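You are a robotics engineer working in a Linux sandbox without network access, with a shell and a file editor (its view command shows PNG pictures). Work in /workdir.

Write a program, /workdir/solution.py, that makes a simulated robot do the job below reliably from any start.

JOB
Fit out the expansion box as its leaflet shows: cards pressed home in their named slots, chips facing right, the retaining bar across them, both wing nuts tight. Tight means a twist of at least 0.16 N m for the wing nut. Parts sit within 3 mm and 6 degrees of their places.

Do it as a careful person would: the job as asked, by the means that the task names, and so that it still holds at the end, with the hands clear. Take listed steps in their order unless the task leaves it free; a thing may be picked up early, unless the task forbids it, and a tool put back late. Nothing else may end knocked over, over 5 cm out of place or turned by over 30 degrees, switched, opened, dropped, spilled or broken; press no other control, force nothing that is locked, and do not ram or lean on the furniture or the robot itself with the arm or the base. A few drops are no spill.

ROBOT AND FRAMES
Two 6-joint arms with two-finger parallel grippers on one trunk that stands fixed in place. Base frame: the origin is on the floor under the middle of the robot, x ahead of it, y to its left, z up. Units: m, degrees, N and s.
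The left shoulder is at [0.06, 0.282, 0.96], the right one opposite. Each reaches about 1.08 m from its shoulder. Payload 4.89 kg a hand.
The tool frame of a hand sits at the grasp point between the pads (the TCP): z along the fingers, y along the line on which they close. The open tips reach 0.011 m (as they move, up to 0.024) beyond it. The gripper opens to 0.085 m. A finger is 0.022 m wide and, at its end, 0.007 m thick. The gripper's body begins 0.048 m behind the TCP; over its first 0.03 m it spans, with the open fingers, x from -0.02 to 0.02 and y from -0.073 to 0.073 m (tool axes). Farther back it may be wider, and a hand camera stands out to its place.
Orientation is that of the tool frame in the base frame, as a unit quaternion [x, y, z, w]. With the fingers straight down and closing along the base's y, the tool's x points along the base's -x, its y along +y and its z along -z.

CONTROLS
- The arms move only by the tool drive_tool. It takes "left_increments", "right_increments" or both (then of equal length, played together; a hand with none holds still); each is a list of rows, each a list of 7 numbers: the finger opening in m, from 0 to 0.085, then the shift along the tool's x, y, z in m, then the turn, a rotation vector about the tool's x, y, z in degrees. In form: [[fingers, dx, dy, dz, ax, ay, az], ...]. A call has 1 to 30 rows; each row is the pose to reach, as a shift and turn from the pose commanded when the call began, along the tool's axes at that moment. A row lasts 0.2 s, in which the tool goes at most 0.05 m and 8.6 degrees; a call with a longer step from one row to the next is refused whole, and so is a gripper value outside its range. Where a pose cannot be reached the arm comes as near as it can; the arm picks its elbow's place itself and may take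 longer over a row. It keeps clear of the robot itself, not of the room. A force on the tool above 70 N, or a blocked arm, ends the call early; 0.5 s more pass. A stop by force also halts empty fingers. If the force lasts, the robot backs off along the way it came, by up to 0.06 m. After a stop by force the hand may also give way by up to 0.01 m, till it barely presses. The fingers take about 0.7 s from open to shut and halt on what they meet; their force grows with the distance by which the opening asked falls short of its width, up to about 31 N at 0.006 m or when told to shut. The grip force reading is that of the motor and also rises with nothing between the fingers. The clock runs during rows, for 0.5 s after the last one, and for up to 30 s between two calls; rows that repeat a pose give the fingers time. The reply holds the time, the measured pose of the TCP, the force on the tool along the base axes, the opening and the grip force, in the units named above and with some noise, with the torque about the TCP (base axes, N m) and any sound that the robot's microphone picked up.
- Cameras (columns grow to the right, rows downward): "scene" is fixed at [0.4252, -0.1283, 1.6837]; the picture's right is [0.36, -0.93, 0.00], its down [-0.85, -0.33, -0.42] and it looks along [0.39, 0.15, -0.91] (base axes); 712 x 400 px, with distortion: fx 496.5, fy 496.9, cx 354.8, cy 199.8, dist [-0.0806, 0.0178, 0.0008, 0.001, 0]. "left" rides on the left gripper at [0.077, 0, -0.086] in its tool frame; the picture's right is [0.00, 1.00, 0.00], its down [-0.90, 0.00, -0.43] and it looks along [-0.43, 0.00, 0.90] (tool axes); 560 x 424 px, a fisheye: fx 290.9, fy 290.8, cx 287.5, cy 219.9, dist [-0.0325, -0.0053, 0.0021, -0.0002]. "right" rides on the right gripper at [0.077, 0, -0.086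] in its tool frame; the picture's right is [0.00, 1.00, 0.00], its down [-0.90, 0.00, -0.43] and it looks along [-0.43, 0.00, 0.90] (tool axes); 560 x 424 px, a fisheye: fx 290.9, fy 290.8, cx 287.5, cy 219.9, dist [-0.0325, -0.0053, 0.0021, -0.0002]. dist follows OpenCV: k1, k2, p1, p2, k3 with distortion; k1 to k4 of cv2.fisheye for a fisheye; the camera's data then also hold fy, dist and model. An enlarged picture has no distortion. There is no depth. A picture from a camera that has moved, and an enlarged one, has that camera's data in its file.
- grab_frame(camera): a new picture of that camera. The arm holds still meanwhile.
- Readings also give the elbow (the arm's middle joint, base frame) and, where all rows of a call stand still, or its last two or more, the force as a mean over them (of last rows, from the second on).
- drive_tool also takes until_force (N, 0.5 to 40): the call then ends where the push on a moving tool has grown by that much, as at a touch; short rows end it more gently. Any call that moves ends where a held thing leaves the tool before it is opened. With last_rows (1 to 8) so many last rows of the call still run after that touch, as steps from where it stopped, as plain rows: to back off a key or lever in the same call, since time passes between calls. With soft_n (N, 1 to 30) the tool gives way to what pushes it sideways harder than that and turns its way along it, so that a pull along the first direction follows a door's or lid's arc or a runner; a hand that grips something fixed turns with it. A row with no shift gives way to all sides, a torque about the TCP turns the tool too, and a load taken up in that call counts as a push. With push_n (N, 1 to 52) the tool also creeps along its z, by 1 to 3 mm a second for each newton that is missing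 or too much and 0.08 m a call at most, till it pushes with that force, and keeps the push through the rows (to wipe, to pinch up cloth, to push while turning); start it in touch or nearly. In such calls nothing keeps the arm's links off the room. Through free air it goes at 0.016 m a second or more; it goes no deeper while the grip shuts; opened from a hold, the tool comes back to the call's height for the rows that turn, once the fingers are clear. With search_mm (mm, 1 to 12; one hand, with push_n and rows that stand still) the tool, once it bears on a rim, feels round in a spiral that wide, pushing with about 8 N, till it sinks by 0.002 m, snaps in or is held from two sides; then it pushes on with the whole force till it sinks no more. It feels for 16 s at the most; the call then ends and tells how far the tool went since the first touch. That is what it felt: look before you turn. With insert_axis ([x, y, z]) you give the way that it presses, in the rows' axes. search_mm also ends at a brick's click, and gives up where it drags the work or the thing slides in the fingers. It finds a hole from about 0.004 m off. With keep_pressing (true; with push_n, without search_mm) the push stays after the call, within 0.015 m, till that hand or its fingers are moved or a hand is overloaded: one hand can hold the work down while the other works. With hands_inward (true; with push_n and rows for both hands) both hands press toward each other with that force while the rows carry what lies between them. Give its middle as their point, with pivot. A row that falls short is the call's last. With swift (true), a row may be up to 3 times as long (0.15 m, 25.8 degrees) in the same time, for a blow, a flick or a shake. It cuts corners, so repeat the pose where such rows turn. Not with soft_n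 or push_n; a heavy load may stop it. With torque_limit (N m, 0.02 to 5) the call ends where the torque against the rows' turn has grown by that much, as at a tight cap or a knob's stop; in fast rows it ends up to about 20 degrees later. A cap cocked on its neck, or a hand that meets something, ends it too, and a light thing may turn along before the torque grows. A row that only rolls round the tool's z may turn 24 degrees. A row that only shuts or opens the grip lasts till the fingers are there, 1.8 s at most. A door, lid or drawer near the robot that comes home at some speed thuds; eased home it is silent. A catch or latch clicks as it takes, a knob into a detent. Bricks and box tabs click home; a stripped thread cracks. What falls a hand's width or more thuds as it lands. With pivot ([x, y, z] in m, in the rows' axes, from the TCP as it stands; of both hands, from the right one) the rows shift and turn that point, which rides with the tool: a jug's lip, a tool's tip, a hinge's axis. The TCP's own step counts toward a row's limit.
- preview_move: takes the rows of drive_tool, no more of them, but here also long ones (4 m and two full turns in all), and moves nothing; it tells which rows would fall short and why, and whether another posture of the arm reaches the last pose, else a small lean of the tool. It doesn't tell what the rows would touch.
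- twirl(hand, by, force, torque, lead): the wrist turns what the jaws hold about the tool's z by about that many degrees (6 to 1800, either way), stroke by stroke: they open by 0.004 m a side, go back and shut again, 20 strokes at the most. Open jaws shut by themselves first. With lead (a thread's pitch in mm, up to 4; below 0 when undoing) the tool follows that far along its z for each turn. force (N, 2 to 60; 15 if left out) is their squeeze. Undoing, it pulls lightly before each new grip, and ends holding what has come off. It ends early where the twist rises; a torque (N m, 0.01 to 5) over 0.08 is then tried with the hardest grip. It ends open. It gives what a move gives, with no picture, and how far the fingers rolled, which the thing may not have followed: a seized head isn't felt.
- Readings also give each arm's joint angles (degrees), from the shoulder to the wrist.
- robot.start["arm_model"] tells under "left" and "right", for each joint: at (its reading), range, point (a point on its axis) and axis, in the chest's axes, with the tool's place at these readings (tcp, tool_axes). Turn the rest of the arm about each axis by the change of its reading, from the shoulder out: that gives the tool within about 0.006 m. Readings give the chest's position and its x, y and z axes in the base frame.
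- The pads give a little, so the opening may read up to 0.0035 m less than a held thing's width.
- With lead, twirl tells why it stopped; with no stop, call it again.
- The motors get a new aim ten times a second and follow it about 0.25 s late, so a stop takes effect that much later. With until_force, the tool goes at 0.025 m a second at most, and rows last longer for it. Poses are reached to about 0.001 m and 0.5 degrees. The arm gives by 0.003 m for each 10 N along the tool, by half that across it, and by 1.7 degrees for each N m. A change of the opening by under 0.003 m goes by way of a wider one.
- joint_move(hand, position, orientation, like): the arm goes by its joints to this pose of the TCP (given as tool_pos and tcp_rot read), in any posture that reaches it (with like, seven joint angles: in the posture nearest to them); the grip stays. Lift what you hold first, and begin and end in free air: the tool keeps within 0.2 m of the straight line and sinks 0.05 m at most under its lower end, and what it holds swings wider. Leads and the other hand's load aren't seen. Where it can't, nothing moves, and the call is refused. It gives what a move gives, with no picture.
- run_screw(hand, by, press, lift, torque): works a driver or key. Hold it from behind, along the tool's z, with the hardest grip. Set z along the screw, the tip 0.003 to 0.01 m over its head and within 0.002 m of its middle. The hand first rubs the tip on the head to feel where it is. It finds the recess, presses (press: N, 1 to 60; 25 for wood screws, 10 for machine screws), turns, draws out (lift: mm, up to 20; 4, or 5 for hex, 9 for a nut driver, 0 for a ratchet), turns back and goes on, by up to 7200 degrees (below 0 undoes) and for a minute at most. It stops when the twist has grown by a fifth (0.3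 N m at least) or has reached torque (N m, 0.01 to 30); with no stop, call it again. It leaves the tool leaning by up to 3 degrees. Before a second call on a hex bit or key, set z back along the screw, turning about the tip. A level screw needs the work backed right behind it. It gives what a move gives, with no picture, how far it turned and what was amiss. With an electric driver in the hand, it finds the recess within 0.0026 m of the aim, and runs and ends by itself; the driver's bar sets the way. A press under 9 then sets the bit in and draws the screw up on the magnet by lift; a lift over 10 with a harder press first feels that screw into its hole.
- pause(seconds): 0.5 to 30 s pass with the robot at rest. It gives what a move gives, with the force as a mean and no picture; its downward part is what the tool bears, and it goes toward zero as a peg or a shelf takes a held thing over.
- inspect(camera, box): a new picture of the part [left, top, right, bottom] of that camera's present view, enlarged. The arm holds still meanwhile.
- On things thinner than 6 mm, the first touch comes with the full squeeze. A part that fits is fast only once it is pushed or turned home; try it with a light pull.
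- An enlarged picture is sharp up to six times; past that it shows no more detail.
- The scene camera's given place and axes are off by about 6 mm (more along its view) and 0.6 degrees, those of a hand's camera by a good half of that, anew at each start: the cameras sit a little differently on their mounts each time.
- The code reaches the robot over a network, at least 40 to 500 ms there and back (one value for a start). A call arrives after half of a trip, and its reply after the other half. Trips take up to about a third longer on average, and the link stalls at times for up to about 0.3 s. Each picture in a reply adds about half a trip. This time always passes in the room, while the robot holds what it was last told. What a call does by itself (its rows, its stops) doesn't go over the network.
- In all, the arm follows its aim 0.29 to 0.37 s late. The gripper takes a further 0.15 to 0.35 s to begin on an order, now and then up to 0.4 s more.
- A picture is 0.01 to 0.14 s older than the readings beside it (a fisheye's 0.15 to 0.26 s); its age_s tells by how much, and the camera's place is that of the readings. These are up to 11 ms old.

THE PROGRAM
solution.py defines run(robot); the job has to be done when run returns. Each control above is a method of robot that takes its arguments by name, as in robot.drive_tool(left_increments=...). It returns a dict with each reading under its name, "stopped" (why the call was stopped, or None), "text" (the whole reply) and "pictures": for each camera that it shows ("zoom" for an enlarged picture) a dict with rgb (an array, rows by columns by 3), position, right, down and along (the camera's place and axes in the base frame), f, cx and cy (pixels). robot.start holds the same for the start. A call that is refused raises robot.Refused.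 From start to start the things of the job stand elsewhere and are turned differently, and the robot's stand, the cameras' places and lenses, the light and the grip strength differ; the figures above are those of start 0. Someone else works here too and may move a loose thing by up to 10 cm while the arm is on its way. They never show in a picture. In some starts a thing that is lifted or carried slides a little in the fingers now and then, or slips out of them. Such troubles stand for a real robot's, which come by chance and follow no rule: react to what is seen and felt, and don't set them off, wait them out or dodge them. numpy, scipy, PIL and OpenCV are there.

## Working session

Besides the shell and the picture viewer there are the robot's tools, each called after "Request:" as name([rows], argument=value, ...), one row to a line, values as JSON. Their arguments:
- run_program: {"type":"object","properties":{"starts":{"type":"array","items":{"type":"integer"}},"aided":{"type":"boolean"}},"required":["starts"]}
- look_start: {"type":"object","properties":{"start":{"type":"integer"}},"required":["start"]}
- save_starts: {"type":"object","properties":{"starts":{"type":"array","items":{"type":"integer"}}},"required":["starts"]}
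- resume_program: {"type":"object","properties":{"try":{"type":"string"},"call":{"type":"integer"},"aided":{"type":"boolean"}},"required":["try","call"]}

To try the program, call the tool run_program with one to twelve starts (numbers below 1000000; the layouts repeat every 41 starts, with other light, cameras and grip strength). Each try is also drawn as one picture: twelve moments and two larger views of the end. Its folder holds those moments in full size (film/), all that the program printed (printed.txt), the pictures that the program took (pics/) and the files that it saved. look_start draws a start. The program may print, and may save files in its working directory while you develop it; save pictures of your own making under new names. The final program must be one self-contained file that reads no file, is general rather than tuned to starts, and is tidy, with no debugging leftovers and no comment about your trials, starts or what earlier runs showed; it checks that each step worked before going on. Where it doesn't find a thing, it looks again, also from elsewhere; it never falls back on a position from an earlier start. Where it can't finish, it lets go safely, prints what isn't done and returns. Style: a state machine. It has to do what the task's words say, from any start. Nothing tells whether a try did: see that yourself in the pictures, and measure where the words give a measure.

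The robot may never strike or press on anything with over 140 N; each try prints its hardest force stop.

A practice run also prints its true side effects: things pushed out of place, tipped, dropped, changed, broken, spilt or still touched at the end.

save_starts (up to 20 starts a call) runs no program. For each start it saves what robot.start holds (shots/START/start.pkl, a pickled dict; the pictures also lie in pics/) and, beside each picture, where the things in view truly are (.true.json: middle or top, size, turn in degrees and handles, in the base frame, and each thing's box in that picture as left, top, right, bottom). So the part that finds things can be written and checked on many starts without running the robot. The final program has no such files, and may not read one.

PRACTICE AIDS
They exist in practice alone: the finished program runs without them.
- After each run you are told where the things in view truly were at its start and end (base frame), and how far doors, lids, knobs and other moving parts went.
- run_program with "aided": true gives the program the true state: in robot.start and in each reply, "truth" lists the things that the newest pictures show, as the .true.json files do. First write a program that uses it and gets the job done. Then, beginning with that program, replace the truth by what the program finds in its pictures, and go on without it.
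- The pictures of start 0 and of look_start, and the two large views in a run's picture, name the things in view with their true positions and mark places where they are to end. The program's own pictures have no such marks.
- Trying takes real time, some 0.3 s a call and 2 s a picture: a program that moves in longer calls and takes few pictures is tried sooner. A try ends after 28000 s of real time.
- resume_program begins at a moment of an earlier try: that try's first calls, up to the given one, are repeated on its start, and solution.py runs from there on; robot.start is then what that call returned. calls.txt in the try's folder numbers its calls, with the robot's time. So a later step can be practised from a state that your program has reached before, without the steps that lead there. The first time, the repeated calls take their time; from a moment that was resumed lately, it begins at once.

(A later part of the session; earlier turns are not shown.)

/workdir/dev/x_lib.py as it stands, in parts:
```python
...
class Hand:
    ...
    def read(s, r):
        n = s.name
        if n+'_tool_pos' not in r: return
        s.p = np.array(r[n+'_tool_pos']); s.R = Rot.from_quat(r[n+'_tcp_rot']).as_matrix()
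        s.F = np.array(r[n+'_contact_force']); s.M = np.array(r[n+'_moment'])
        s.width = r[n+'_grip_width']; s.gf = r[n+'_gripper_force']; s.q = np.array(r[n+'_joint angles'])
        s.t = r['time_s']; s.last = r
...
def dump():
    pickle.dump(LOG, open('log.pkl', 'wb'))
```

View /workdir/view/a.png

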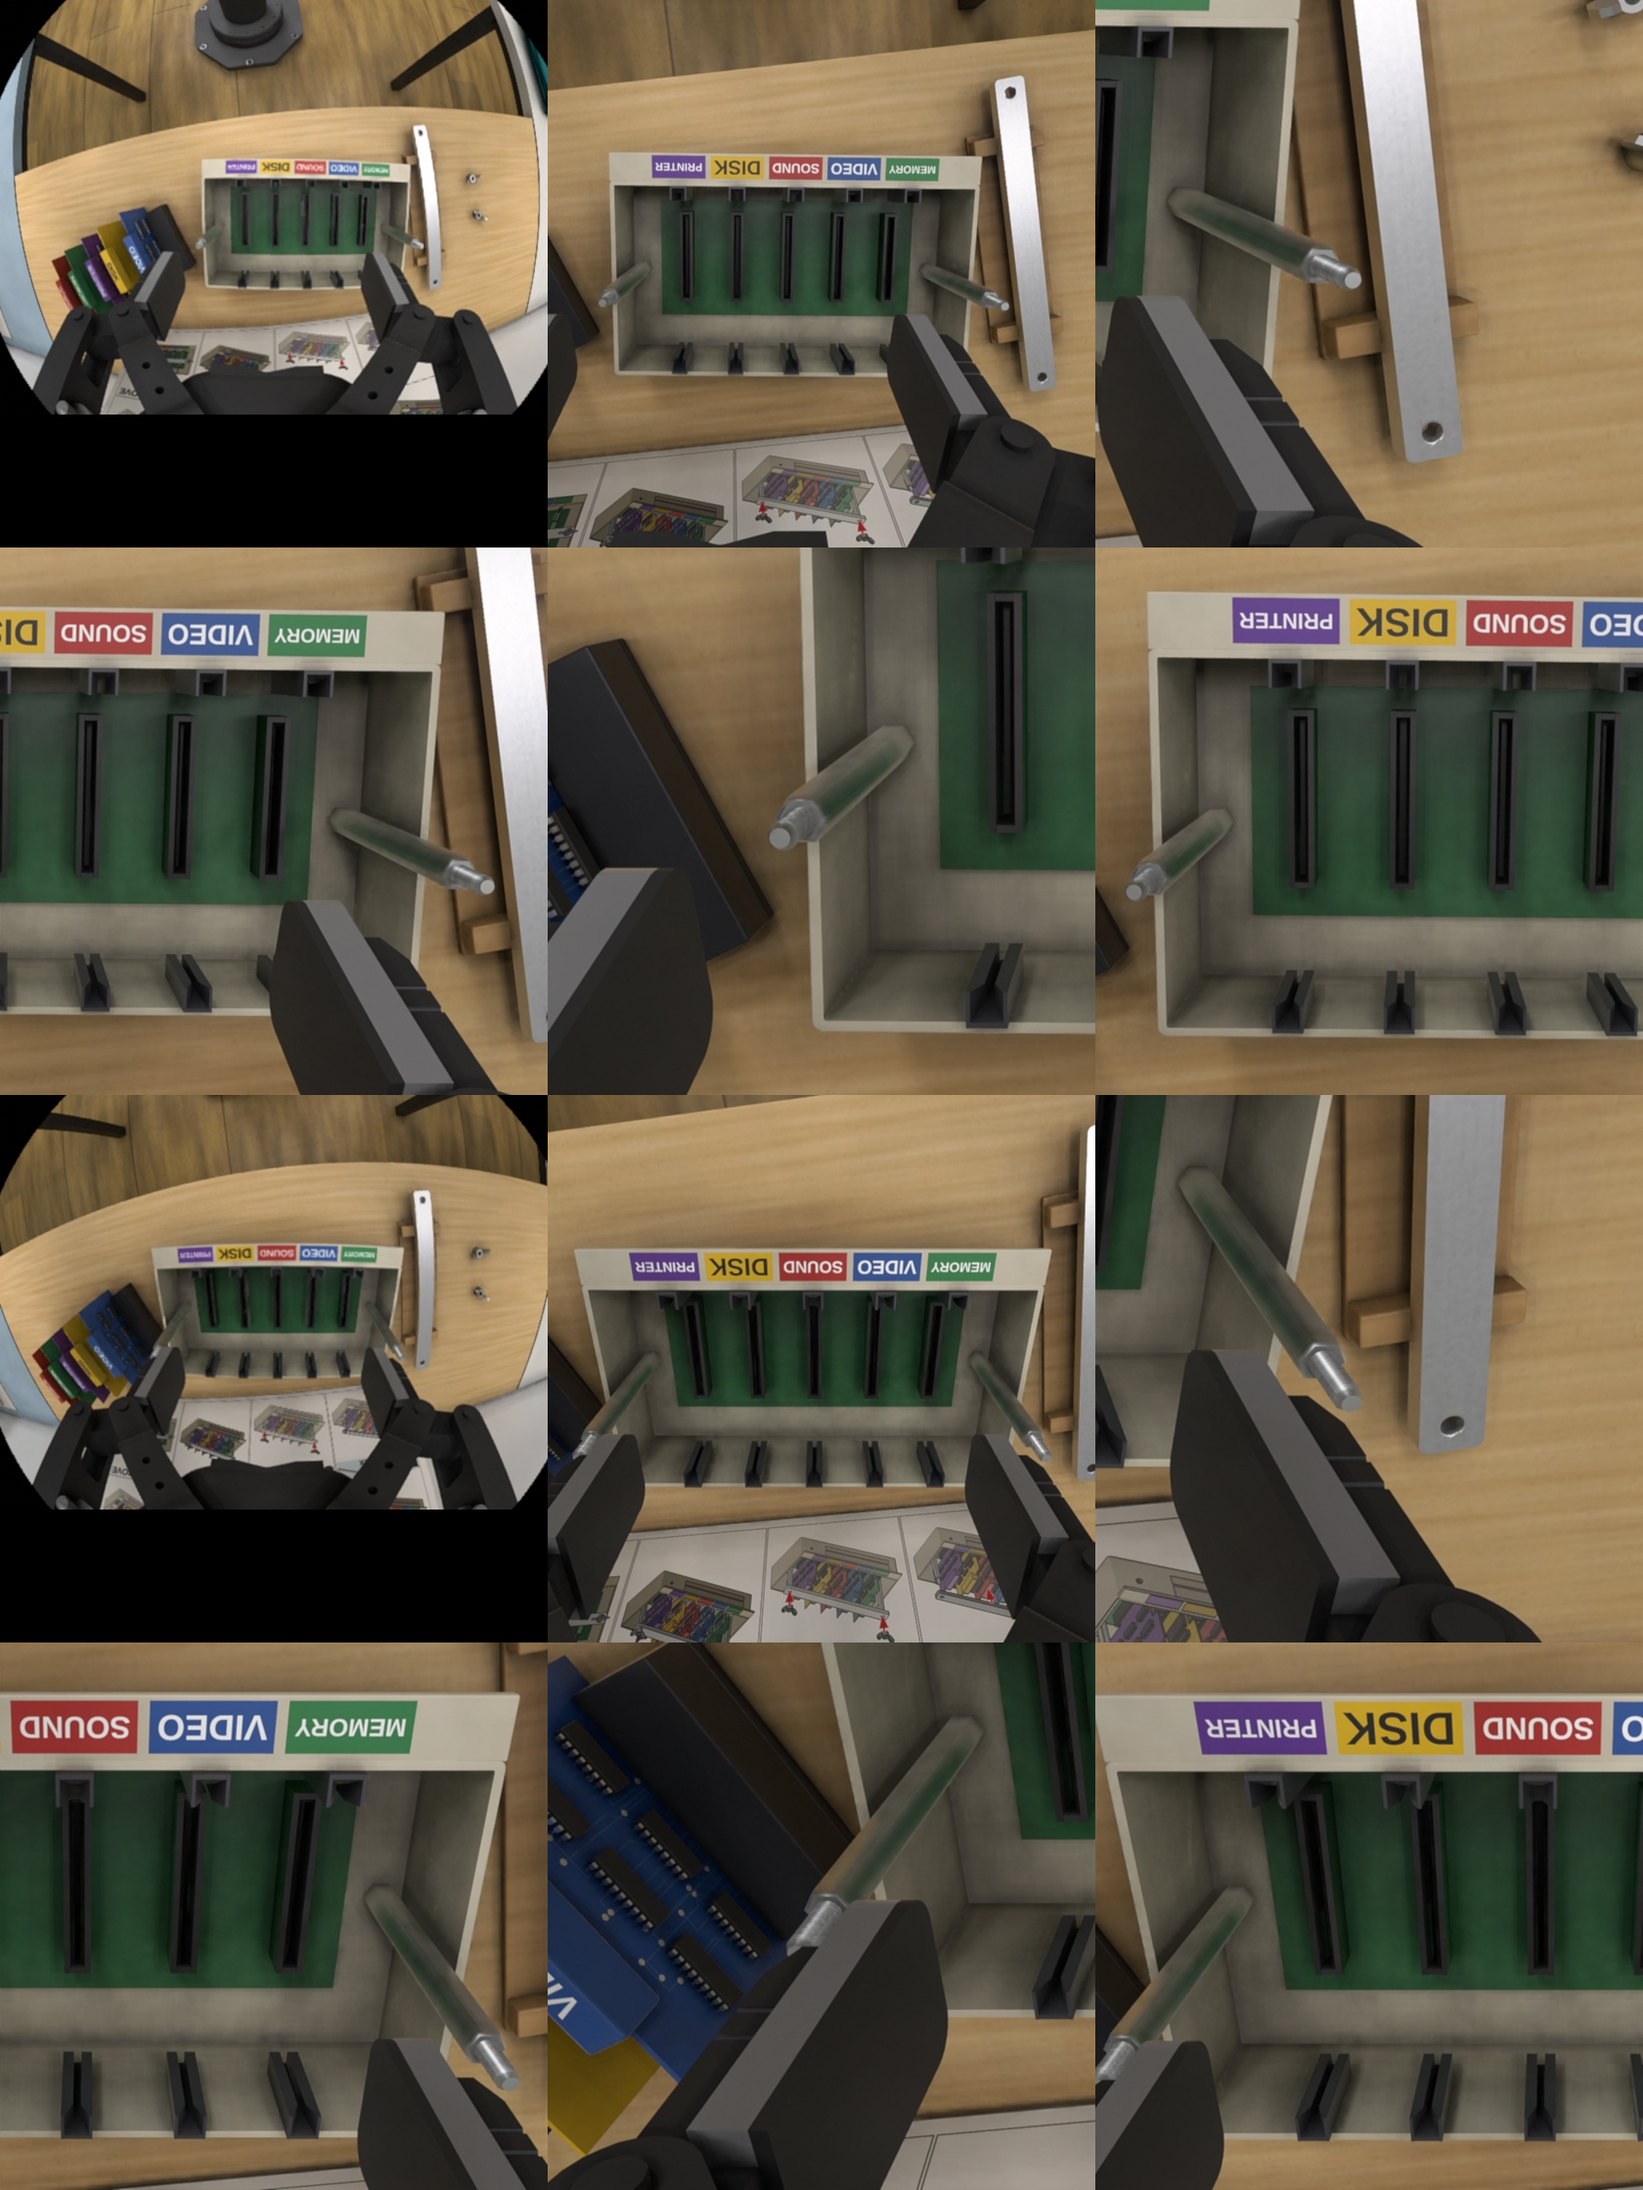

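```bash
cd /workdir; python3 - <<'E'
import pickle,numpy as np
np.set_printoptions(precision=4,suppress=True,linewidth=200)
L=pickle.load(open('runs/005_start0/log.pkl','rb'))
for i,e in enumerate(L[:14]):
    p=e['pic']; A=np.array([p['right'],p['down'],p['along']])
    print(i,e['tag'],p['rgb'].shape,p['f'],p['cx'],p['cy'],p.get('fy'),p['position'],e['R'].T@(p['position']-e['p']),(A@e['R'])[2],(A@e['R'])[0],p['age_s'])
for i,e in enumerate(L):
    if e['tag']=='f':
        p=e['pic']; A=np.array([p['right'],p['down'],p['along']])
        print(i,e['R'].T@(p['position']-e['p']),(A@e['R'])[2],(A@e['R'])[0])
E
sed -n 1,12p runs/005_start0/calls.txt | cut -c1-200; head -30 runs/005_start0/printed.txt
```

```text
0 f (424, 560, 3) 290.9 287.5 219.9 290.8 [0.6802 0.0574 1.0909] [ 0.078   0.0008 -0.0871] [-0.4314  0.0022  0.9021] [ 0.0017  1.     -0.0015] 0.247
1 box (560, 560, 3) 484.3 203.7 254.0 None [0.6801 0.0574 1.091 ] [ 0.0781  0.0008 -0.0871] [-0.4314  0.0022  0.9021] [ 0.0019  1.0001 -0.0015] 0.227
2 post (560, 560, 3) 1040.0 -304.5 158.4 None [0.6801 0.0574 1.091 ] [ 0.0781  0.0008 -0.0871] [-0.4314  0.002   0.9022] [ 0.002   1.0001 -0.0013] 0.243
3 half (560, 560, 3) 886.3 13.7 237.8 None [0.6801 0.0574 1.0909] [ 0.0781  0.0008 -0.087 ] [-0.4314  0.002   0.9022] [ 0.0019  1.0001 -0.0013] 0.223
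4 post (560, 560, 3) 1298.7 633.6 147.8 None [0.6801 0.0574 1.091 ] [ 0.0781  0.0008 -0.0871] [-0.4315  0.0021  0.9021] [ 0.0019  1.0001 -0.0013] 0.25
5 half (560, 560, 3) 963.9 333.5 241.2 None [0.6801 0.0574 1.091 ] [ 0.0781  0.0008 -0.0871] [-0.4315  0.0021  0.9021] [ 0.002   1.0001 -0.0013] 0.239
6 f (424, 560, 3) 290.9 287.5 219.9 290.8 [0.6183 0.1006 1.0317] [ 0.0775  0.0005 -0.0871] [-0.431   0.      0.9024] [0.0005 1.     0.0002] 0.235
7 box (560, 560, 3) 500.3 278.7 277.3 None [0.6183 0.1005 1.0317] [ 0.0775  0.0004 -0.0871] [-0.4309  0.      0.9025] [0.0005 1.     0.0001] 0.241
8 post (560, 560, 3) 1106.5 -250.3 106.7 None [0.6183 0.1005 1.0316] [ 0.0775  0.0004 -0.087 ] [-0.4308  0.      0.9025] [0.0005 1.     0.0002] 0.228
9 half (560, 560, 3) 933.5 90.0 275.7 None [0.6183 0.1005 1.0316] [ 0.0775  0.0004 -0.087 ] [-0.4307  0.      0.9025] [0.0005 1.     0.0002] 0.251
10 post (560, 560, 3) 1112.6 807.2 108.5 None [0.6183 0.1006 1.0316] [ 0.0775  0.0005 -0.087 ] [-0.4307  0.      0.9025] [0.0005 1.     0.0002] 0.234
11 half (560, 560, 3) 935.6 466.4 277.4 None [0.6183 0.1005 1.0316] [ 0.0775  0.0004 -0.087 ] [-0.4307  0.      0.9025] [0.0005 1.     0.0002] 0.227
12 f (424, 560, 3) 290.9 287.5 219.9 290.8 [ 0.6777 -0.0171  1.0342] [ 0.0765  0.0013 -0.0869] [-0.4312 -0.001   0.9023] [0.0002 1.     0.0012] 0.253
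13 box (560, 560, 3) 500.3 283.5 281.8 None [ 0.6777 -0.017   1.0342] [ 0.0764  0.0013 -0.0869] [-0.4312 -0.001   0.9023] [0.0001 1.     0.0012] 0.242
0 [ 0.078   0.0008 -0.0871] [-0.4314  0.0022  0.9021] [ 0.0017  1.     -0.0015]
6 [ 0.0775  0.0005 -0.0871] [-0.431   0.      0.9024] [0.0005 1.     0.0002]
12 [ 0.0765  0.0013 -0.0869] [-0.4312 -0.001   0.9023] [0.0002 1.     0.0012]
18 [ 0.0773 -0.0004 -0.0872] [-0.4302  0.0016  0.9027] [ 0.0021  1.     -0.0008]
24 [ 0.0763 -0.0005 -0.0872] [-0.4295  0.0003  0.903 ] [-0.0001  0.9999 -0.0003]
30 [ 0.0769  0.0006 -0.0872] [-0.4299  0.0002  0.903 ] [ 0.0003  1.     -0.0001]
1 2.0 s drive_tool
2 4.9 s drive_tool
3 5.2 s grab_frame
4 5.5 s inspect
5 5.9 s inspect
6 6.3 s inspect
7 6.6 s inspect
8 7.0 s inspect
9 9.1 s drive_tool
10 9.3 s grab_frame
11 9.7 s inspect
12 10.0 s inspect
<class 'list'>
time_s: 2.0
left_tool_pos: [0.4985, 0.5005, 1.0505]
left_tcp_rot: [0.0, 1.0, -0.002, 0.001]
left_contact_force: [0.6, 0.0, 0.2]
left_moment: [-0.01, -0.06, -0.02]
left_grip_width: 0.0851
left_gripper_force: 0.0
left_joint angles: [-28.0, -7.7, 0.0, 110.8, 103.1, 89.8, -28.0]
left_elbow: [0.014, 0.3865, 1.3797]
right_tool_pos: [0.5205, -0.2076, 1.0818]
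right_tcp_rot: [0.0, 1.0, 0.0, 0.0]
right_contact_force: [0.0, 0.7, 0.6]
right_moment: [0.0, -0.01, 0.0]
right_grip_width: 0.0852
right_gripper_force: 0.0
right_joint angles: [9.4, 0.3, 0.0, 98.7, 99.0, 90.0, 9.4]
right_elbow: [0.061, -0.4128, 1.3833]
left joints allow a turn about the tool's z of: [140.0, -200.0]
chest position: [0.0001, -0.0, 0.9599]
chest axes: [[1.0, 0.0001, 0.0], [-0.0001, 1.0, 0.0], [0.0, 0.0, 1.0]]
['stopped', 'text', 'time_s', 'left_tool_pos', 'left_tcp_rot', 'left_contact_force', 'left_moment', 'left_grip_width', 'left_gripper_force', 'left_joint angles', 'left_elbow', 'right_tool_pos', 'right_tcp_rot', 'right_contact_force', 'right_moment', 'right_grip_width', 'right_gripper_force', 'right_joint angles', 'right_elbow', "left joints allow a turn about the tool's z of", 'chest position', 'chest axes', 'truth', 'pictures'] []
look t=4.9 p=[0.7276 0.0517 0.9842] ypr=[-6.6  17.62  2.19] F=[-0.4 -0.3  0.7] M=[ 0.03  0.03 -0.01] w=0.0852 gf=0.0 stop=None
[23.2 68.2  0.   3.4 56.2 81.2 28.2]
look t=9.1 p=[0.6952 0.0906 0.9446] ypr=[-6.88  0.01 -0.11] F=[-0.7  0.3  0.5] M=[ 0.01  0.01 -0.04] w=0.0852 gf=0.1 stop=None
[29.4 48.1  0.  50.3 98.3 90.1 36.3]
look t=14.4 p=[0.7168 0.0486 0.9472] ypr=[60.    0.16  0.04] F=[-0.1 -0.4  0.2] M=[ 0.   -0.02  0.01] w=0.0852 gf=0.1 stop=None
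[ 25.9  46.6   0.   52.6  99.2  89.9 -34.1]
look t=21.6 p=[0.7318 0.1289 0.9473] ypr=[-80.18  -0.09  -0.07] F=[ 0.2 -0.2  0.4] M=[ 0.   -0.04 -0.02] w=0.0852 gf=0.1 stop=None
[ 30.4  59.2   0.   29.   88.3  90.1 110.5]
```

```bash
cd /workdir/dev; cat > geo.py <<'E'
import numpy as np, cv2, pickle
from scipy.spatial.transform import Rotation as Rot
from scipy.optimize import least_squares
from PIL import Image, ImageDraw
np.set_printoptions(precision=4, suppress=True, linewidth=160)
def Rz(a): return Rot.from_euler('z', a, degrees=True).as_matrix()
MA=np.array([[0,1,0],[-0.9026,0,-0.4305],[-0.4305,0,0.9026]]); MP=np.array([0.077,0,-0.087])
class V:
    def __init__(s,e):
        p=e['pic']; s.e=e; s.p=p; s.img=p['rgb'].astype(np.float32)
        A=np.array([p['right'],p['down'],p['along']]); u,_,vt=np.linalg.svd(A); s.A0=u@vt
        s.c0=np.array(p['position'])
        if 'p' in e: s.c0=e['p']+s.A0.T@MA@MP
        s.set(np.zeros(6))
    def set(s,m):
        s.A=Rot.from_rotvec(m[:3]).as_matrix()@s.A0; s.c=s.c0+s.A0.T@m[3:]
    def proj(s,P):
        q=(np.asarray(P)-s.c)@s.A.T; p=s.p
        x=q[...,:2]/q[...,2:]
        if p.get('model')=='fisheye':
            r=np.linalg.norm(q[...,:2],axis=-1,keepdims=True); t=np.arctan2(r,q[...,2:]); k=p['dist']
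            x=q[...,:2]/np.maximum(r,1e-9)*t*(1+k[0]*t**2+k[1]*t**4+k[2]*t**6+k[3]*t**8)
        return x*[p['f'],p.get('fy',p['f'])]+[p['cx'],p['cy']]
    def ray(s,uv):
        p=s.p; uv=np.asarray(uv,float); x=(uv-[p['cx'],p['cy']])/p['f']
        return np.concatenate([x,np.ones_like(x[...,:1])],-1)@s.A
    def on(s,uv,z):
        d=s.ray(uv); return s.c+d*((z-s.c[2])/d[...,2:])
    def rect(s,o,ex,ey,xr,yr,res):
        X,Y=np.meshgrid(np.arange(xr[0],xr[1],res),np.arange(yr[1],yr[0],-res))
        uv=s.proj(o+X[...,None]*ex+Y[...,None]*ey).astype(np.float32)
        return cv2.remap(s.img,uv[...,0],uv[...,1],cv2.INTER_CUBIC)
def grid(im,xr,yr,res,step=0.01):
    im=Image.fromarray(np.clip(im,0,255).astype(np.uint8)); d=ImageDraw.Draw(im)
    for x in np.arange(np.ceil(xr[0]/step),xr[1]/step)*step:
        u=(x-xr[0])/res; d.line([u,0,u,8],fill='cyan'); d.text((u+1,8),f'{x*1000:.0f}',fill='cyan')
        for y in np.arange(np.ceil(yr[0]/step),yr[1]/step)*step:
            w=(yr[1]-y)/res; d.point([(u,w),(u+1,w),(u-1,w),(u,w+1),(u,w-1)],fill='magenta')
    for y in np.arange(np.ceil(yr[0]/step),yr[1]/step)*step:
        w=(yr[1]-y)/res; d.line([0,w,8,w],fill='cyan'); d.text((10,w-5),f'{y*1000:.0f}',fill='cyan')
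    return im
def stack(ims,cols,out):
    w=max(i.width for i in ims);h=max(i.height for i in ims)
    m=Image.new('RGB',(w*cols,h*((len(ims)+cols-1)//cols)))
    for k,i in enumerate(ims): m.paste(i,((k%cols)*w,(k//cols)*h))
    m.save(out)
E
cat > g1.py <<'E'
from geo import *
L=pickle.load(open('../runs/005_start0/log.pkl','rb'))
R=Rz(-97)
ims=[]
for i in [1,7,13,19]:
    v=V(L[i]); xr=(-.13,.13); yr=(-.085,.085)
    ims.append(grid(v.rect(np.array([0.739,0.086,0.79]),R[:,0],R[:,1],xr,yr,0.00035),xr,yr,0.00035))
stack(ims,2,'../view/a.png')
E
python3 g1.py
```

```text
(no output)
```

View /workdir/view/a.png

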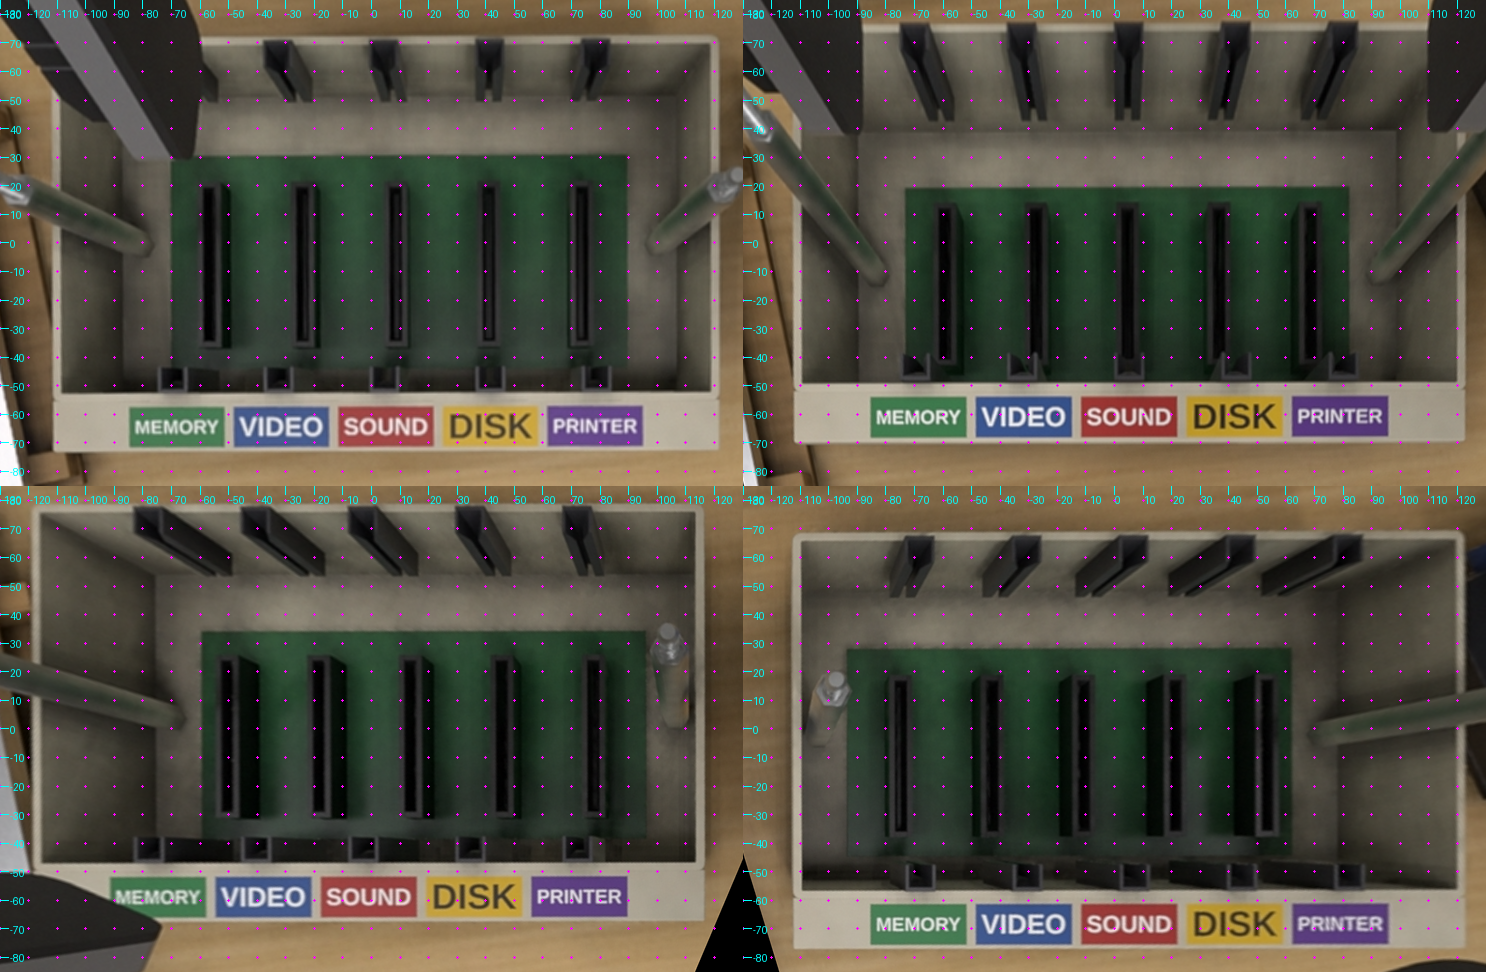

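```bash
cd /workdir/dev; cat >> geo.py <<'E'
def seg(a,b,out,w,step=0.003,trim=0.001):
    "samples along a-b; out: 3d direction across the edge; w: rgb change met when going that way"
    a,b=np.array(a,float),np.array(b,float); l=np.linalg.norm(b-a); t=(b-a)/l
    return a,b,t,np.array(out,float),np.array(w,float)/np.linalg.norm(w)
def rectangle(x0,x1,y0,y1,z,w,n=(6,3),sides='fblr'):
    E=[]
    if 'f' in sides: E.append(((x0,y0,z),(x1,y0,z),(0,-1,0),w,n[0]))
    if 'b' in sides: E.append(((x0,y1,z),(x1,y1,z),(0,1,0),w,n[0]))
    if 'l' in sides: E.append(((x0,y0,z),(x0,y1,z),(-1,0,0),w,n[1]))
    if 'r' in sides: E.append(((x1,y0,z),(x1,y1,z),(1,0,0),w,n[1]))
    return E
def samples(E):
    P,T,O,W,I=[],[],[],[],[]
    for i,(a,b,o,w,n) in enumerate(E):
        a,b=np.array(a,float),np.array(b,float); s=(np.arange(n)+1)/(n+1)
        P.append(a+s[:,None]*(b-a)); T+= [(b-a)/np.linalg.norm(b-a)]*n; O+=[o]*n; W+=[np.array(w)/np.linalg.norm(w)]*n; I+=[i]*n
    return np.concatenate(P),np.array(T),np.array(O,float),np.array(W),np.array(I)
def search(v,P,T,O,W,rng,minstr=4):
    uv=v.proj(P); t=v.proj(P+T*1e-4)-uv; t/=np.linalg.norm(t,axis=1,keepdims=True)
    n=np.stack([t[:,1],-t[:,0]],1); o=v.proj(P+O*1e-4)-uv; n*=np.sign((n*o).sum(1))[:,None]
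    s=np.arange(-rng-2,rng+2.01,0.5); prof=0
    for k in (-2,-1,0,1,2):
        g=(uv[:,None]+s[None,:,None]*n[:,None]+k*t[:,None]).astype(np.float32)
        prof=prof+cv2.remap(v.img,g[...,0],g[...,1],cv2.INTER_LINEAR,borderMode=cv2.BORDER_REPLICATE)/5
    f=(prof*W[:,None]).sum(-1); g=(f[:,4:]-f[:,:-4])/2; s=s[2:-2]
    g=(g[:,2:]+2*g[:,1:-1]+g[:,:-2])/4; s=s[1:-1]
    pk=(g[:,1:-1]>=g[:,2:])&(g[:,1:-1]>g[:,:-2])
    sc=np.where(pk,g[:,1:-1]*np.exp(-0.5*(s[1:-1]/rng)**2),0); j=sc.argmax(1)+1; r=np.arange(len(P))
    a,b,c=g[r,j-1],g[r,j],g[r,j+1]; d=s[j]+0.25*(a-c)/np.minimum(a-2*b+c,-1e-6)
    H,Wd=v.img.shape[:2]
    ok=(sc.max(1)>minstr)&(uv[:,0]>4)&(uv[:,0]<Wd-5)&(uv[:,1]>4)&(uv[:,1]<H-5)
    return ok,uv+d[:,None]*n,n
E
cat > g2.py <<'E'
from geo import *
L=pickle.load(open('../runs/005_start0/log.pkl','rb'))
views=[V(e) for e in L if e['tag'] in('box','half')]
G=dict(zr=0.052,zl=0.052,lw=0.0165,ly0=-0.080,ly1=-0.066,pitch=0.036,hx=0.115,hy=0.0635,ix=0.1125,iy=0.061,fy=-0.0815,px=0.091,py0=-0.042,py1=0.042,zp=0.006,cz=0.018,cx=0.002,cy0=-0.032,cy1=0.032)
COL=[(60,130,80),(55,95,165),(175,65,65),(200,165,60),(105,60,145)]; CREAM=np.array([195,188,170])
def model(g):
    E=[]
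    for i,c in enumerate(COL):
        x=(i-2)*g['pitch']; E+=rectangle(x-g['lw'],x+g['lw'],g['ly0'],g['ly1'],g['zl'],CREAM-c,(8,4))
    E+=rectangle(-g['ix'],g['ix'],-g['iy'],g['iy'],g['zr'],(1,1,1),(30,20))
    E+=rectangle(-g['hx'],g['hx'],-g['hy'],g['hy'],g['zr'],(0,-.5,-1),(30,20),'blr')
    E+=rectangle(-g['hx'],g['hx'],g['fy'],g['hy'],g['zl'],(0,-.5,-1),(30,20),'f')
    E+=rectangle(-g['px'],g['px'],g['py0'],g['py1'],g['zp'],(1,0,.5),(20,10),'blr')
    return E
def world(P,b): return P@Rz(b[2]).T+[b[0],b[1],0.74]
b=np.array([0.739,0.086,-97.]); b[:2]+=Rz(-97)[:2,1]*0.009
m=np.zeros(6)
for it,(rng,free) in enumerate([(0.006,[]),(0.004,[]),(0.003,['zr','zl']),(0.002,1),(0.0012,1),(0.001,1),(0.001,1)]):
    if free==1: free=['zr','zl','lw','ly0','ly1','hx','hy','ix','iy','fy','px','py1','zp']
    P,T,O,W,I=samples(model(G)); R=Rz(b[2]); obs=[]
    for v in views:
        v.set(m); ok,q,n=search(v,world(P,b),T@R.T,O@R.T,W,max(2,rng*v.p['f']/0.25))
        if it<2: ok&=I<20
        obs.append((ok,q,n))
    def res(x):
        g=dict(G); g.update(zip(free,x[9:])); Pw=world(samples(model(g))[0],x[:3]); r=[]
        for v,(ok,q,n) in zip(views,obs):
            v.set(x[3:9]); r.append(((v.proj(Pw[ok])-q[ok])*n[ok]).sum(1))
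        return np.concatenate(r+[x[3:6]/0.005,x[6:9]/0.003])
    x=np.r_[b,m,[G[k] for k in free]]
    s=least_squares(res,x,loss='cauchy',f_scale=[3,2,1,.7,.5,.4,.4][it],x_scale=np.r_[.001,.001,.3,[.003]*3,[.001]*(3+len(free))])
    b,m=s.x[:3],s.x[3:9]; G.update(zip(free,s.x[9:]))
    print(it,b,np.degrees(m[:3]),m[3:]*1000,len(s.fun),np.median(abs(s.fun)))
print({k:round(x*1000,2) for k,x in G.items()})
k=0
for v,(ok,q,n) in zip(views,obs):
    r=s.fun[k:k+ok.sum()];k+=ok.sum(); print(v.e['tag'],ok.sum(),round(np.median(abs(r)),2),end=' | ')
pickle.dump((b,m,G),open('cal0.pkl','wb'))
E
python3 g2.py
```

```text
0 [  0.7486   0.0839 -99.7052] [ 1.0937  0.5357 -2.6843] [ 7.4897 -6.8564  2.6818] 1440 1.0545067380311033
1 [  0.7486   0.0839 -99.6824] [ 1.2732  0.2968 -2.7782] [ 6.4738 -7.7497  2.1948] 1554 0.7081378215640293
2 [  0.7486   0.0848 -96.6488] [ 0.1446 -0.2362  0.1851] [ 3.5643  0.9208 -6.1863] 3978 0.6180131073764934
3 [  0.7474   0.085  -96.6199] [-0.0755 -0.2913  0.1771] [ 3.2918  2.2284 -5.9283] 3895 0.24950299648797963
4 [  0.7474   0.085  -96.5912] [-0.0843 -0.2818  0.2054] [ 3.3388  2.3074 -6.0043] 4199 0.22622500228787937
5 [  0.7474   0.085  -96.582 ] [-0.0897 -0.2893  0.2097] [ 3.3077  2.3371 -6.0496] 4200 0.213868887549457
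6 [  0.7474   0.085  -96.5834] [-0.0886 -0.2887  0.2083] [ 3.3103  2.3298 -6.0507] 4201 0.21500032014013978
{'zr': np.float64(62.03), 'zl': np.float64(62.01), 'lw': np.float64(16.44), 'ly0': np.float64(-78.49), 'ly1': np.float64(-64.63), 'pitch': 36.0, 'hx': np.float64(114.84), 'hy': np.float64(62.71), 'ix': np.float64(112.02), 'iy': np.float64(59.97), 'fy': np.float64(-79.97), 'px': np.float64(92.13), 'py0': -42.0, 'py1': np.float64(36.1), 'zp': np.float64(11.64), 'cz': 18.0, 'cx': 2.0, 'cy0': -32.0, 'cy1': 32.0}
box 335 0.21 | half 203 0.15 | half 230 0.12 | box 306 0.19 | half 177 0.74 | half 184 0.79 | box 339 0.19 | half 192 0.12 | half 161 0.19 | box 354 0.27 | half 153 0.36 | half 212 0.14 | box 330 0.12 | half 147 0.28 | half 159 0.64 | box 326 0.18 | half 187 0.36 | half 200 0.25 | 
```

```bash
cd /workdir/dev; cat >> g2.py <<'E'
print()
Pw=world(samples(model(G))[0],b)
for v,(ok,q,n) in zip(views,obs):
    v.set(m); r=((v.proj(Pw[ok])-q[ok])*n[ok]).sum(1)
    uv=v.proj(Pw[ok])-280
    s=least_squares(lambda x:r+n[ok]@x[:2]+x[2]*(uv*n[ok]).sum(1)/100,np.zeros(3),loss='cauchy',f_scale=.3)
    print(v.e['tag'],round(v.p['f']),v.e['p'],s.x,round(np.median(abs(s.fun)),2))
E
python3 g2.py | tail -18
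```

```text
box 484 [0.7276 0.0517 0.9842] [-0.6553 -0.2881 -0.2326] 0.09
half 886 [0.7276 0.0517 0.9842] [-0.3446 -0.0244 -0.0196] 0.08
half 964 [0.7276 0.0517 0.9842] [-0.092  -0.1188 -0.0676] 0.12
box 500 [0.6952 0.0906 0.9446] [-0.0591  0.1765 -0.0325] 0.08
half 934 [0.6952 0.0906 0.9446] [0.2121 0.8234 0.0083] 0.09
half 936 [0.6952 0.0906 0.9446] [0.2065 0.8626 0.0231] 0.08
box 500 [0.7168 0.0486 0.9472] [-0.2405 -0.3988 -0.0029] 0.07
half 940 [0.7168 0.0486 0.9472] [-0.0497 -0.0611  0.0795] 0.1
half 930 [0.7168 0.0486 0.9472] [-0.3139 -0.7002 -0.0047] 0.12
box 500 [0.7318 0.1289 0.9473] [-0.1327 -0.3752 -0.0508] 0.1
half 931 [0.7318 0.1289 0.9473] [-0.3088 -0.4922 -0.0952] 0.12
half 940 [0.7318 0.1289 0.9473] [ 0.1841 -0.1994  0.0312] 0.1
box 491 [0.7651 0.0969 0.9468] [-0.005   0.0765  0.0234] 0.12
half 904 [0.7651 0.0969 0.9468] [0.2229 0.2349 0.035 ] 0.14
half 947 [0.7651 0.0969 0.9468] [0.4136 0.6715 0.0927] 0.07
box 500 [0.6275 0.0996 0.9357] [ 0.1681 -0.1434  0.0435] 0.13
half 941 [0.6275 0.0996 0.9357] [ 0.731  -0.0423  0.0472] 0.15
half 938 [0.6275 0.0996 0.9357] [0.5703 0.2607 0.1447] 0.08
```

```bash
cd /workdir/dev; cat > g3.py <<'E'
exec(open('g2.py').read().split("print()\n")[0].replace("    print(it","    0 and print(it"))
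print()
free=['zr','zl','lw','ly0','ly1','hx','hy','ix','iy','fy','px','py1','zp']
base=[(v.A0.copy(),v.c0.copy(),v.p['cx'],v.p['cy'],v.p['f']) for v in views]
for mode in ['none','campos','rot','campos+rot','pix','f','pix+f+rot','campos+pix+f+rot']:
    def res(x):
        g=dict(G); g.update(zip(free,x[15:])); Pw=world(samples(model(g))[0],x[:3]); r=[]
        for v,(ok,q,n),(A0,c0,cx,cy,f) in zip(views,obs,base):
            v.A0=A0@Rot.from_rotvec(x[9:12]).as_matrix() if 'rot' in mode else A0
            v.c0=np.array(v.p['position']) if 'campos' in mode else v.e['p']+v.A0.T@MA@MP
            v.p['cx'],v.p['cy']=(cx+x[12]*100,cy+x[13]*100) if 'pix' in mode else (cx,cy)
            v.p['f']=f*(1+x[14]) if mode=='f' or '+f' in mode else f
            v.set(x[3:9]); r.append(((v.proj(Pw[ok])-q[ok])*n[ok]).sum(1))
        return np.concatenate(r+[x[3:6]/0.005,x[6:9]/0.003,x[9:15]/0.05])
    x=np.r_[b,m,np.zeros(6),[G[k] for k in free]]
    s=least_squares(res,x,loss='cauchy',f_scale=.4,x_scale=np.r_[.001,.001,.3,[.003]*3,[.001]*(9+len(free))])
    print(mode,round(np.median(abs(s.fun)),3),s.x[:3],np.degrees(s.x[3:6]),s.x[6:9]*1000,np.degrees(s.x[9:12]),s.x[12:15]*100,s.x[15]*1000,s.x[20]*1000)
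E
python3 g3.py | tail -8
```

```text
none 0.214 [  0.7474   0.085  -96.5835] [-0.0886 -0.2887  0.2083] [ 3.3103  2.3298 -6.0507] [-0.  0. -0.] [ 0. -0. -0.] 62.02712452838566 114.83994123095142
campos 0.194 [  0.7468   0.0853 -97.0713] [-0.0912 -0.0035 -0.2112] [ 4.3816  2.415  -7.0835] [ 0. -0. -0.] [-0.  0.  0.] 62.992943884136665 114.87413123977306
rot 0.2 [  0.7473   0.085  -96.7791] [-0.088  -0.2631  0.1658] [ 3.5369  2.2401 -5.6652] [-0.0222 -0.0287  0.1457] [-0.  0.  0.] 61.816207268285986 114.76247786726961
campos+rot 0.188 [  0.7468   0.0852 -97.0689] [-0.1051 -0.0181 -0.1971] [ 4.3392  2.4859 -7.0102] [0.0183 0.0217 0.0164] [ 0. -0.  0.] 63.04804610184349 114.82908395416469
pix 0.215 [  0.7474   0.085  -96.6045] [-0.0835 -0.2598  0.1938] [ 3.3086  2.1686 -6.0035] [-0. -0.  0.] [-0.3923 -0.3303  0.    ] 61.99722718530164 114.84847566749502
f 0.221 [  0.7474   0.0849 -96.6581] [-0.1494 -0.2464  0.1466] [ 3.5271  2.6272 -4.8396] [-0. -0.  0.] [-0.      0.     -0.5115] 62.0919060570717 114.87841733194279
pix+f+rot 0.196 [  0.7474   0.0849 -96.8967] [-0.1642 -0.1761  0.086 ] [ 3.8281  2.4373 -3.9398] [-0.0211 -0.022   0.1626] [-0.4257 -0.4056 -0.6825] 61.860654769645585 114.78772882505682
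campos+pix+f+rot 0.166 [  0.7469   0.0852 -97.0804] [-0.136   0.0112 -0.2039] [ 4.3421  2.4985 -6.6199] [0.0138 0.0281 0.0159] [-0.3983 -0.3852 -0.1491] 63.075569404883886 114.82681412702246
```

```bash
cd /workdir/dev; cat > g4.py <<'E'
from geo import *
L=pickle.load(open('../runs/005_start0/log.pkl','rb'))
A=[];y=[]
for e in L:
    if e['tag']=='box':
        v=V(e); R=v.A0.T@MA; d=v.p['position']-v.c0
        print(d*1000, Rot.from_matrix(R@e['R'].T).as_rotvec(degrees=True))
        A.append(np.c_[R,np.eye(3)]); y.append(d*1000)
A=np.concatenate(A);y=np.concatenate(y); x=np.linalg.lstsq(A,y,rcond=None)[0]; print(x,(A@x-y).reshape(-1,3))
for s in range(0,40,3):
    d=pickle.load(open(f'../shots/{s}/start.pkl','rb'))
    o=[]
    for h in ('left','right'):
        v=V(dict(pic=d['pictures'][h],p=np.array(d[h+'_tool_pos']))); o+=[(v.p['position']-v.c0)*1000, (np.array(d[h+'_tool_pos'])-d['arm_model'][h]['tcp']-d['chest position'])*1000]
    print(s,*[np.round(a,1) for a in o])
E
python3 g4.py
```

```text
[-0.7831  1.1615  0.5213] [ 0.1061 -0.0741  0.082 ]
[-0.4237  0.5207  0.1424] [-0.0108 -0.0239  0.027 ]
[-0.72    1.1633  0.0065] [ 0.0065 -0.0834  0.0064]
[-0.2029  0.2803  0.1963] [ 0.0234 -0.0428  0.1289]
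[-0.8674  0.0019  0.1354] [ 0.0127 -0.0675  0.0105]
[0.1319 0.5665 0.1497] [0.0014 0.0401 0.011 ]
[-0.3294  0.3224  1.5247 -0.6899  0.5182  1.6862] [[-0.0195 -0.2987 -0.3862]
 [ 0.0998  0.2751  0.0186]
 [-0.0865 -0.1973  0.1554]
 [-0.1091 -0.0322 -0.0337]
 [ 0.0658  0.0765  0.0239]
 [ 0.0494  0.1767  0.222 ]]
0 [-0.6  0.6 -0.7] [-0.   0.1  0.1] [-0.6  0.6  0.3] [-0.2  0.   0.1]
3 [-0.1  1.2 -0.5] [0.2 0.1 0.3] [-0.3  1.2  0.5] [0.3 0.  0.2]
6 [ 0.5 -1.2 -0.7] [-0.   0.1  0.3] [ 0.5 -1.1  0.1] [-0.1  0.1  0.2]
9 [ 1.3  0.4 -0.6] [-0.2 -0.3  0.2] [1.3 0.5 0.3] [-0.2 -0.1  0. ]
12 [-0.2  0.6 -0.7] [-0.2  0.3  0. ] [-0.6  0.9 -0.2] [0.2 0.2 0. ]
15 [ 1.7 -0.3  0.2] [ 0.  -0.  -0.3] [ 1.6 -0.3  0.7] [-0.1  0.1 -0.2]
18 [-0.6 -0.8 -0.5] [-0.3  0.3  0. ] [-0.5 -0.7  0. ] [-0.   0.1  0.1]
21 [ 0.9 -0.6 -0.3] [ 0.3  0.1 -0.1] [ 1.1 -0.4  0.2] [0.2 0.2 0. ]
24 [-1.  -0.1 -0.3] [-0.2  0.2 -0.1] [-0.9 -0.   0.5] [ 0.   0.3 -0.3]
27 [-0.4 -0.9 -0.6] [0.1 0.  0. ] [-0.2 -0.8 -0. ] [-0.   0.1 -0.1]
30 [ 0.9 -0.1 -0.5] [-0.1 -0.1 -0.1] [ 0.9 -0.  -0.2] [-0.1 -0.2  0. ]
33 [ 1.3 -0.5 -0.3] [ 0.1 -0.  -0.1] [ 1.1 -0.2  0.2] [ 0.2 -0.   0.1]
36 [-0.   1.1 -0.2] [-0.2  0.2  0. ] [-0.4  0.9  0.2] [0.1 0.2 0.1]
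39 [-0.5  1.4 -0.7] [-0.1  0.1 -0.1] [-0.6  1.   0.3] [0.1 0.3 0. ]
```

```bash
cd /workdir/dev; python3 - <<'E'
import re
s=open('geo.py').read()
s=s.replace("        if 'p' in e: s.c0=e['p']+s.A0.T@MA@MP\n","")
s=s.replace("+[p['cx'],p['cy']]\n","+[p['cx']-.5,p['cy']-.5]\n").replace("uv-[p['cx'],p['cy']]","uv-[p['cx']-.5,p['cy']-.5]")
s+='''
def world(P,b): return np.asarray(P)@Rz(b[2]).T+[b[0],b[1],0.74]
def crop(v,P,half,size=300,lines=()):
    uv=v.proj(P); k=size/(2*half*v.p['f']/((P-v.c)@v.A[2]))
    M=np.array([[k,0,size/2-k*uv[0]],[0,k,size/2-k*uv[1]]])
    im=np.clip(cv2.warpAffine(v.img,M,(size,size),flags=cv2.INTER_CUBIC),0,255).astype(np.uint8)
    for l in lines:
        q=v.proj(np.array(l))@M[:,:2].T+M[:,2]
        cv2.polylines(im,[np.round(q*16).astype(np.int32)],False,(255,0,255),1,cv2.LINE_AA,4)
    return Image.fromarray(im)
def circ(c,r,n=33):
    a=np.linspace(0,2*np.pi,n); return np.array(c)+r*np.c_[np.cos(a),np.sin(a),0*a]
def ring(c,r,w,n=16):
    E=[]
    for a in np.arange(n)*2*np.pi/n:
        o=np.array([np.cos(a),np.sin(a),0]); t=np.array([-o[1],o[0],0])*1e-4; p=np.array(c)+r*o
        E.append((p-t,p+t,o,w,1))
    return E
'''
open('geo.py','w').write(s)
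E
python3 g2.py | sed -n 7,8p | sed 's/np.float64//g'
cat > g5.py <<'E'
from geo import *
L=pickle.load(open('../runs/005_start0/log.pkl','rb')); b,m,G=pickle.load(open('cal0.pkl','rb'))
ims=[]
vs=[V(e) for e in L if e['tag']=='post']
for sx in (0,1):
  for v in vs[sx::2]:
    v.set(m); x=0.102*(2*sx-1)
    ims.append(crop(v,world([x,0,0.113],b),0.014,260,[world(circ([x,0,0.119],0.0025),b),world(circ([x,0,0.100],0.005),b)]))
stack(ims,6,'../view/a.png')
E
python3 g5.py
```

```text
6 [  0.7468   0.0853 -97.0706] [-0.1164  0.0199 -0.21  ] [ 4.3229  2.3611 -7.0324] 4199 0.18097436655632593
{'zr': (62.99), 'zl': (63.02), 'lw': (16.44), 'ly0': (-78.54), 'ly1': (-64.66), 'pitch': 36.0, 'hx': (114.86), 'hy': (62.76), 'ix': (112.01), 'iy': (60.02), 'fy': (-80.04), 'px': (92.12), 'py0': -42.0, 'py1': (36.08), 'zp': (12.72), 'cz': 18.0, 'cx': 2.0, 'cy0': -32.0, 'cy1': 32.0}
```

View /workdir/view/a.png

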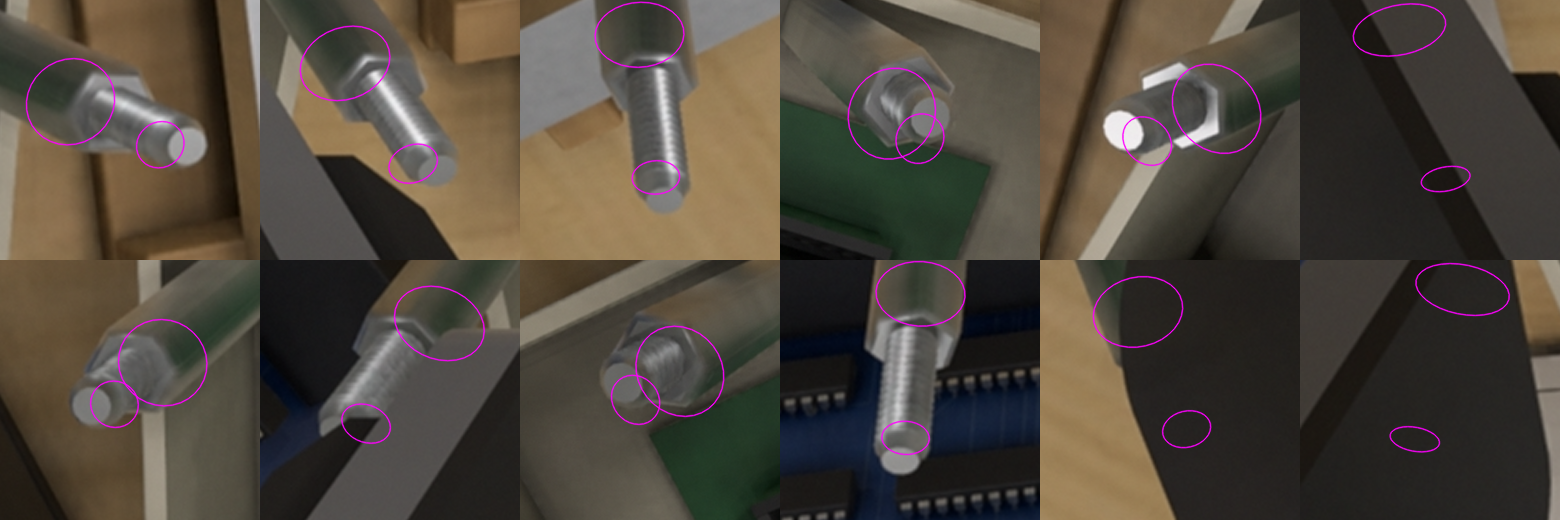

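```bash
cd /workdir/dev; cat >> geo.py <<'E'
def uncrop(v,P,half,size,px):
    uv=v.proj(P); k=size/(2*half*v.p['f']/((P-v.c)@v.A[2]))
    return (np.array(px)-size/2)/k+uv
def tri(vs,uvs,x0):
    s=least_squares(lambda x:np.concatenate([v.proj(x)-u for v,u in zip(vs,uvs)]),x0,x_scale=.001)
    return s.x,np.round(s.fun,1)
def local(P,b): return (np.asarray(P)-[b[0],b[1],0.74])@Rz(b[2])
E
cat > g6.py <<'E'
from geo import *
L=pickle.load(open('../runs/005_start0/log.pkl','rb')); b,m,G=pickle.load(open('cal0.pkl','rb'))
vs=[V(e) for e in L if e['tag']=='post']
for v in vs: v.set(m)
for sx,cl in [(0,{0:(187,147),1:(175,168),2:(144,197),3:(150,118),4:(83,130)}),(1,{0:(91,145),2:(102,123),3:(120,200)}),(0,{4:(151,104),3:(126,101),0:(108,108)})]:
    P=world([0.102*(2*sx-1),0,0.113],b); w=[vs[sx::2][i] for i in cl]
    x,r=tri(w,[uncrop(v,P,.014,260,c) for v,c in zip(w,cl.values())],P); print(local(x,b)*1000,r)
vs=[V(e) for e in L if e['tag']=='half']
for v in vs: v.set(m)
R=Rz(b[2]); ims=[]
for z,xr,yr in [(0.064,(-.05,-.022),(.045,.068)),(0.064,(-.05,-.022),(-.068,-.045)),(0.025,(-.05,-.022),(.018,.041))]:
  for v in vs[0::2]:
    ims.append(grid(v.rect(world([0,0,z],b),R[:,0],R[:,1],xr,yr,0.00011),xr,yr,0.00011,0.005))
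stack(ims,6,'../view/a.png')
E
python3 g6.py
```

```text
[-104.2124   -0.0013  119.9047] [-0.7 -0.2  1.2  0.2 -0.2  0.4 -0.9  0.3  0.5 -0.8]
[104.0351  -0.0171 120.168 ] [ 0.2  0.7  0.1 -0.2 -0.4 -0.1]
[-103.9378    0.1891  103.873 ] [-1.6 -1.  -1.2  0.4 -1.6  1.5]
```

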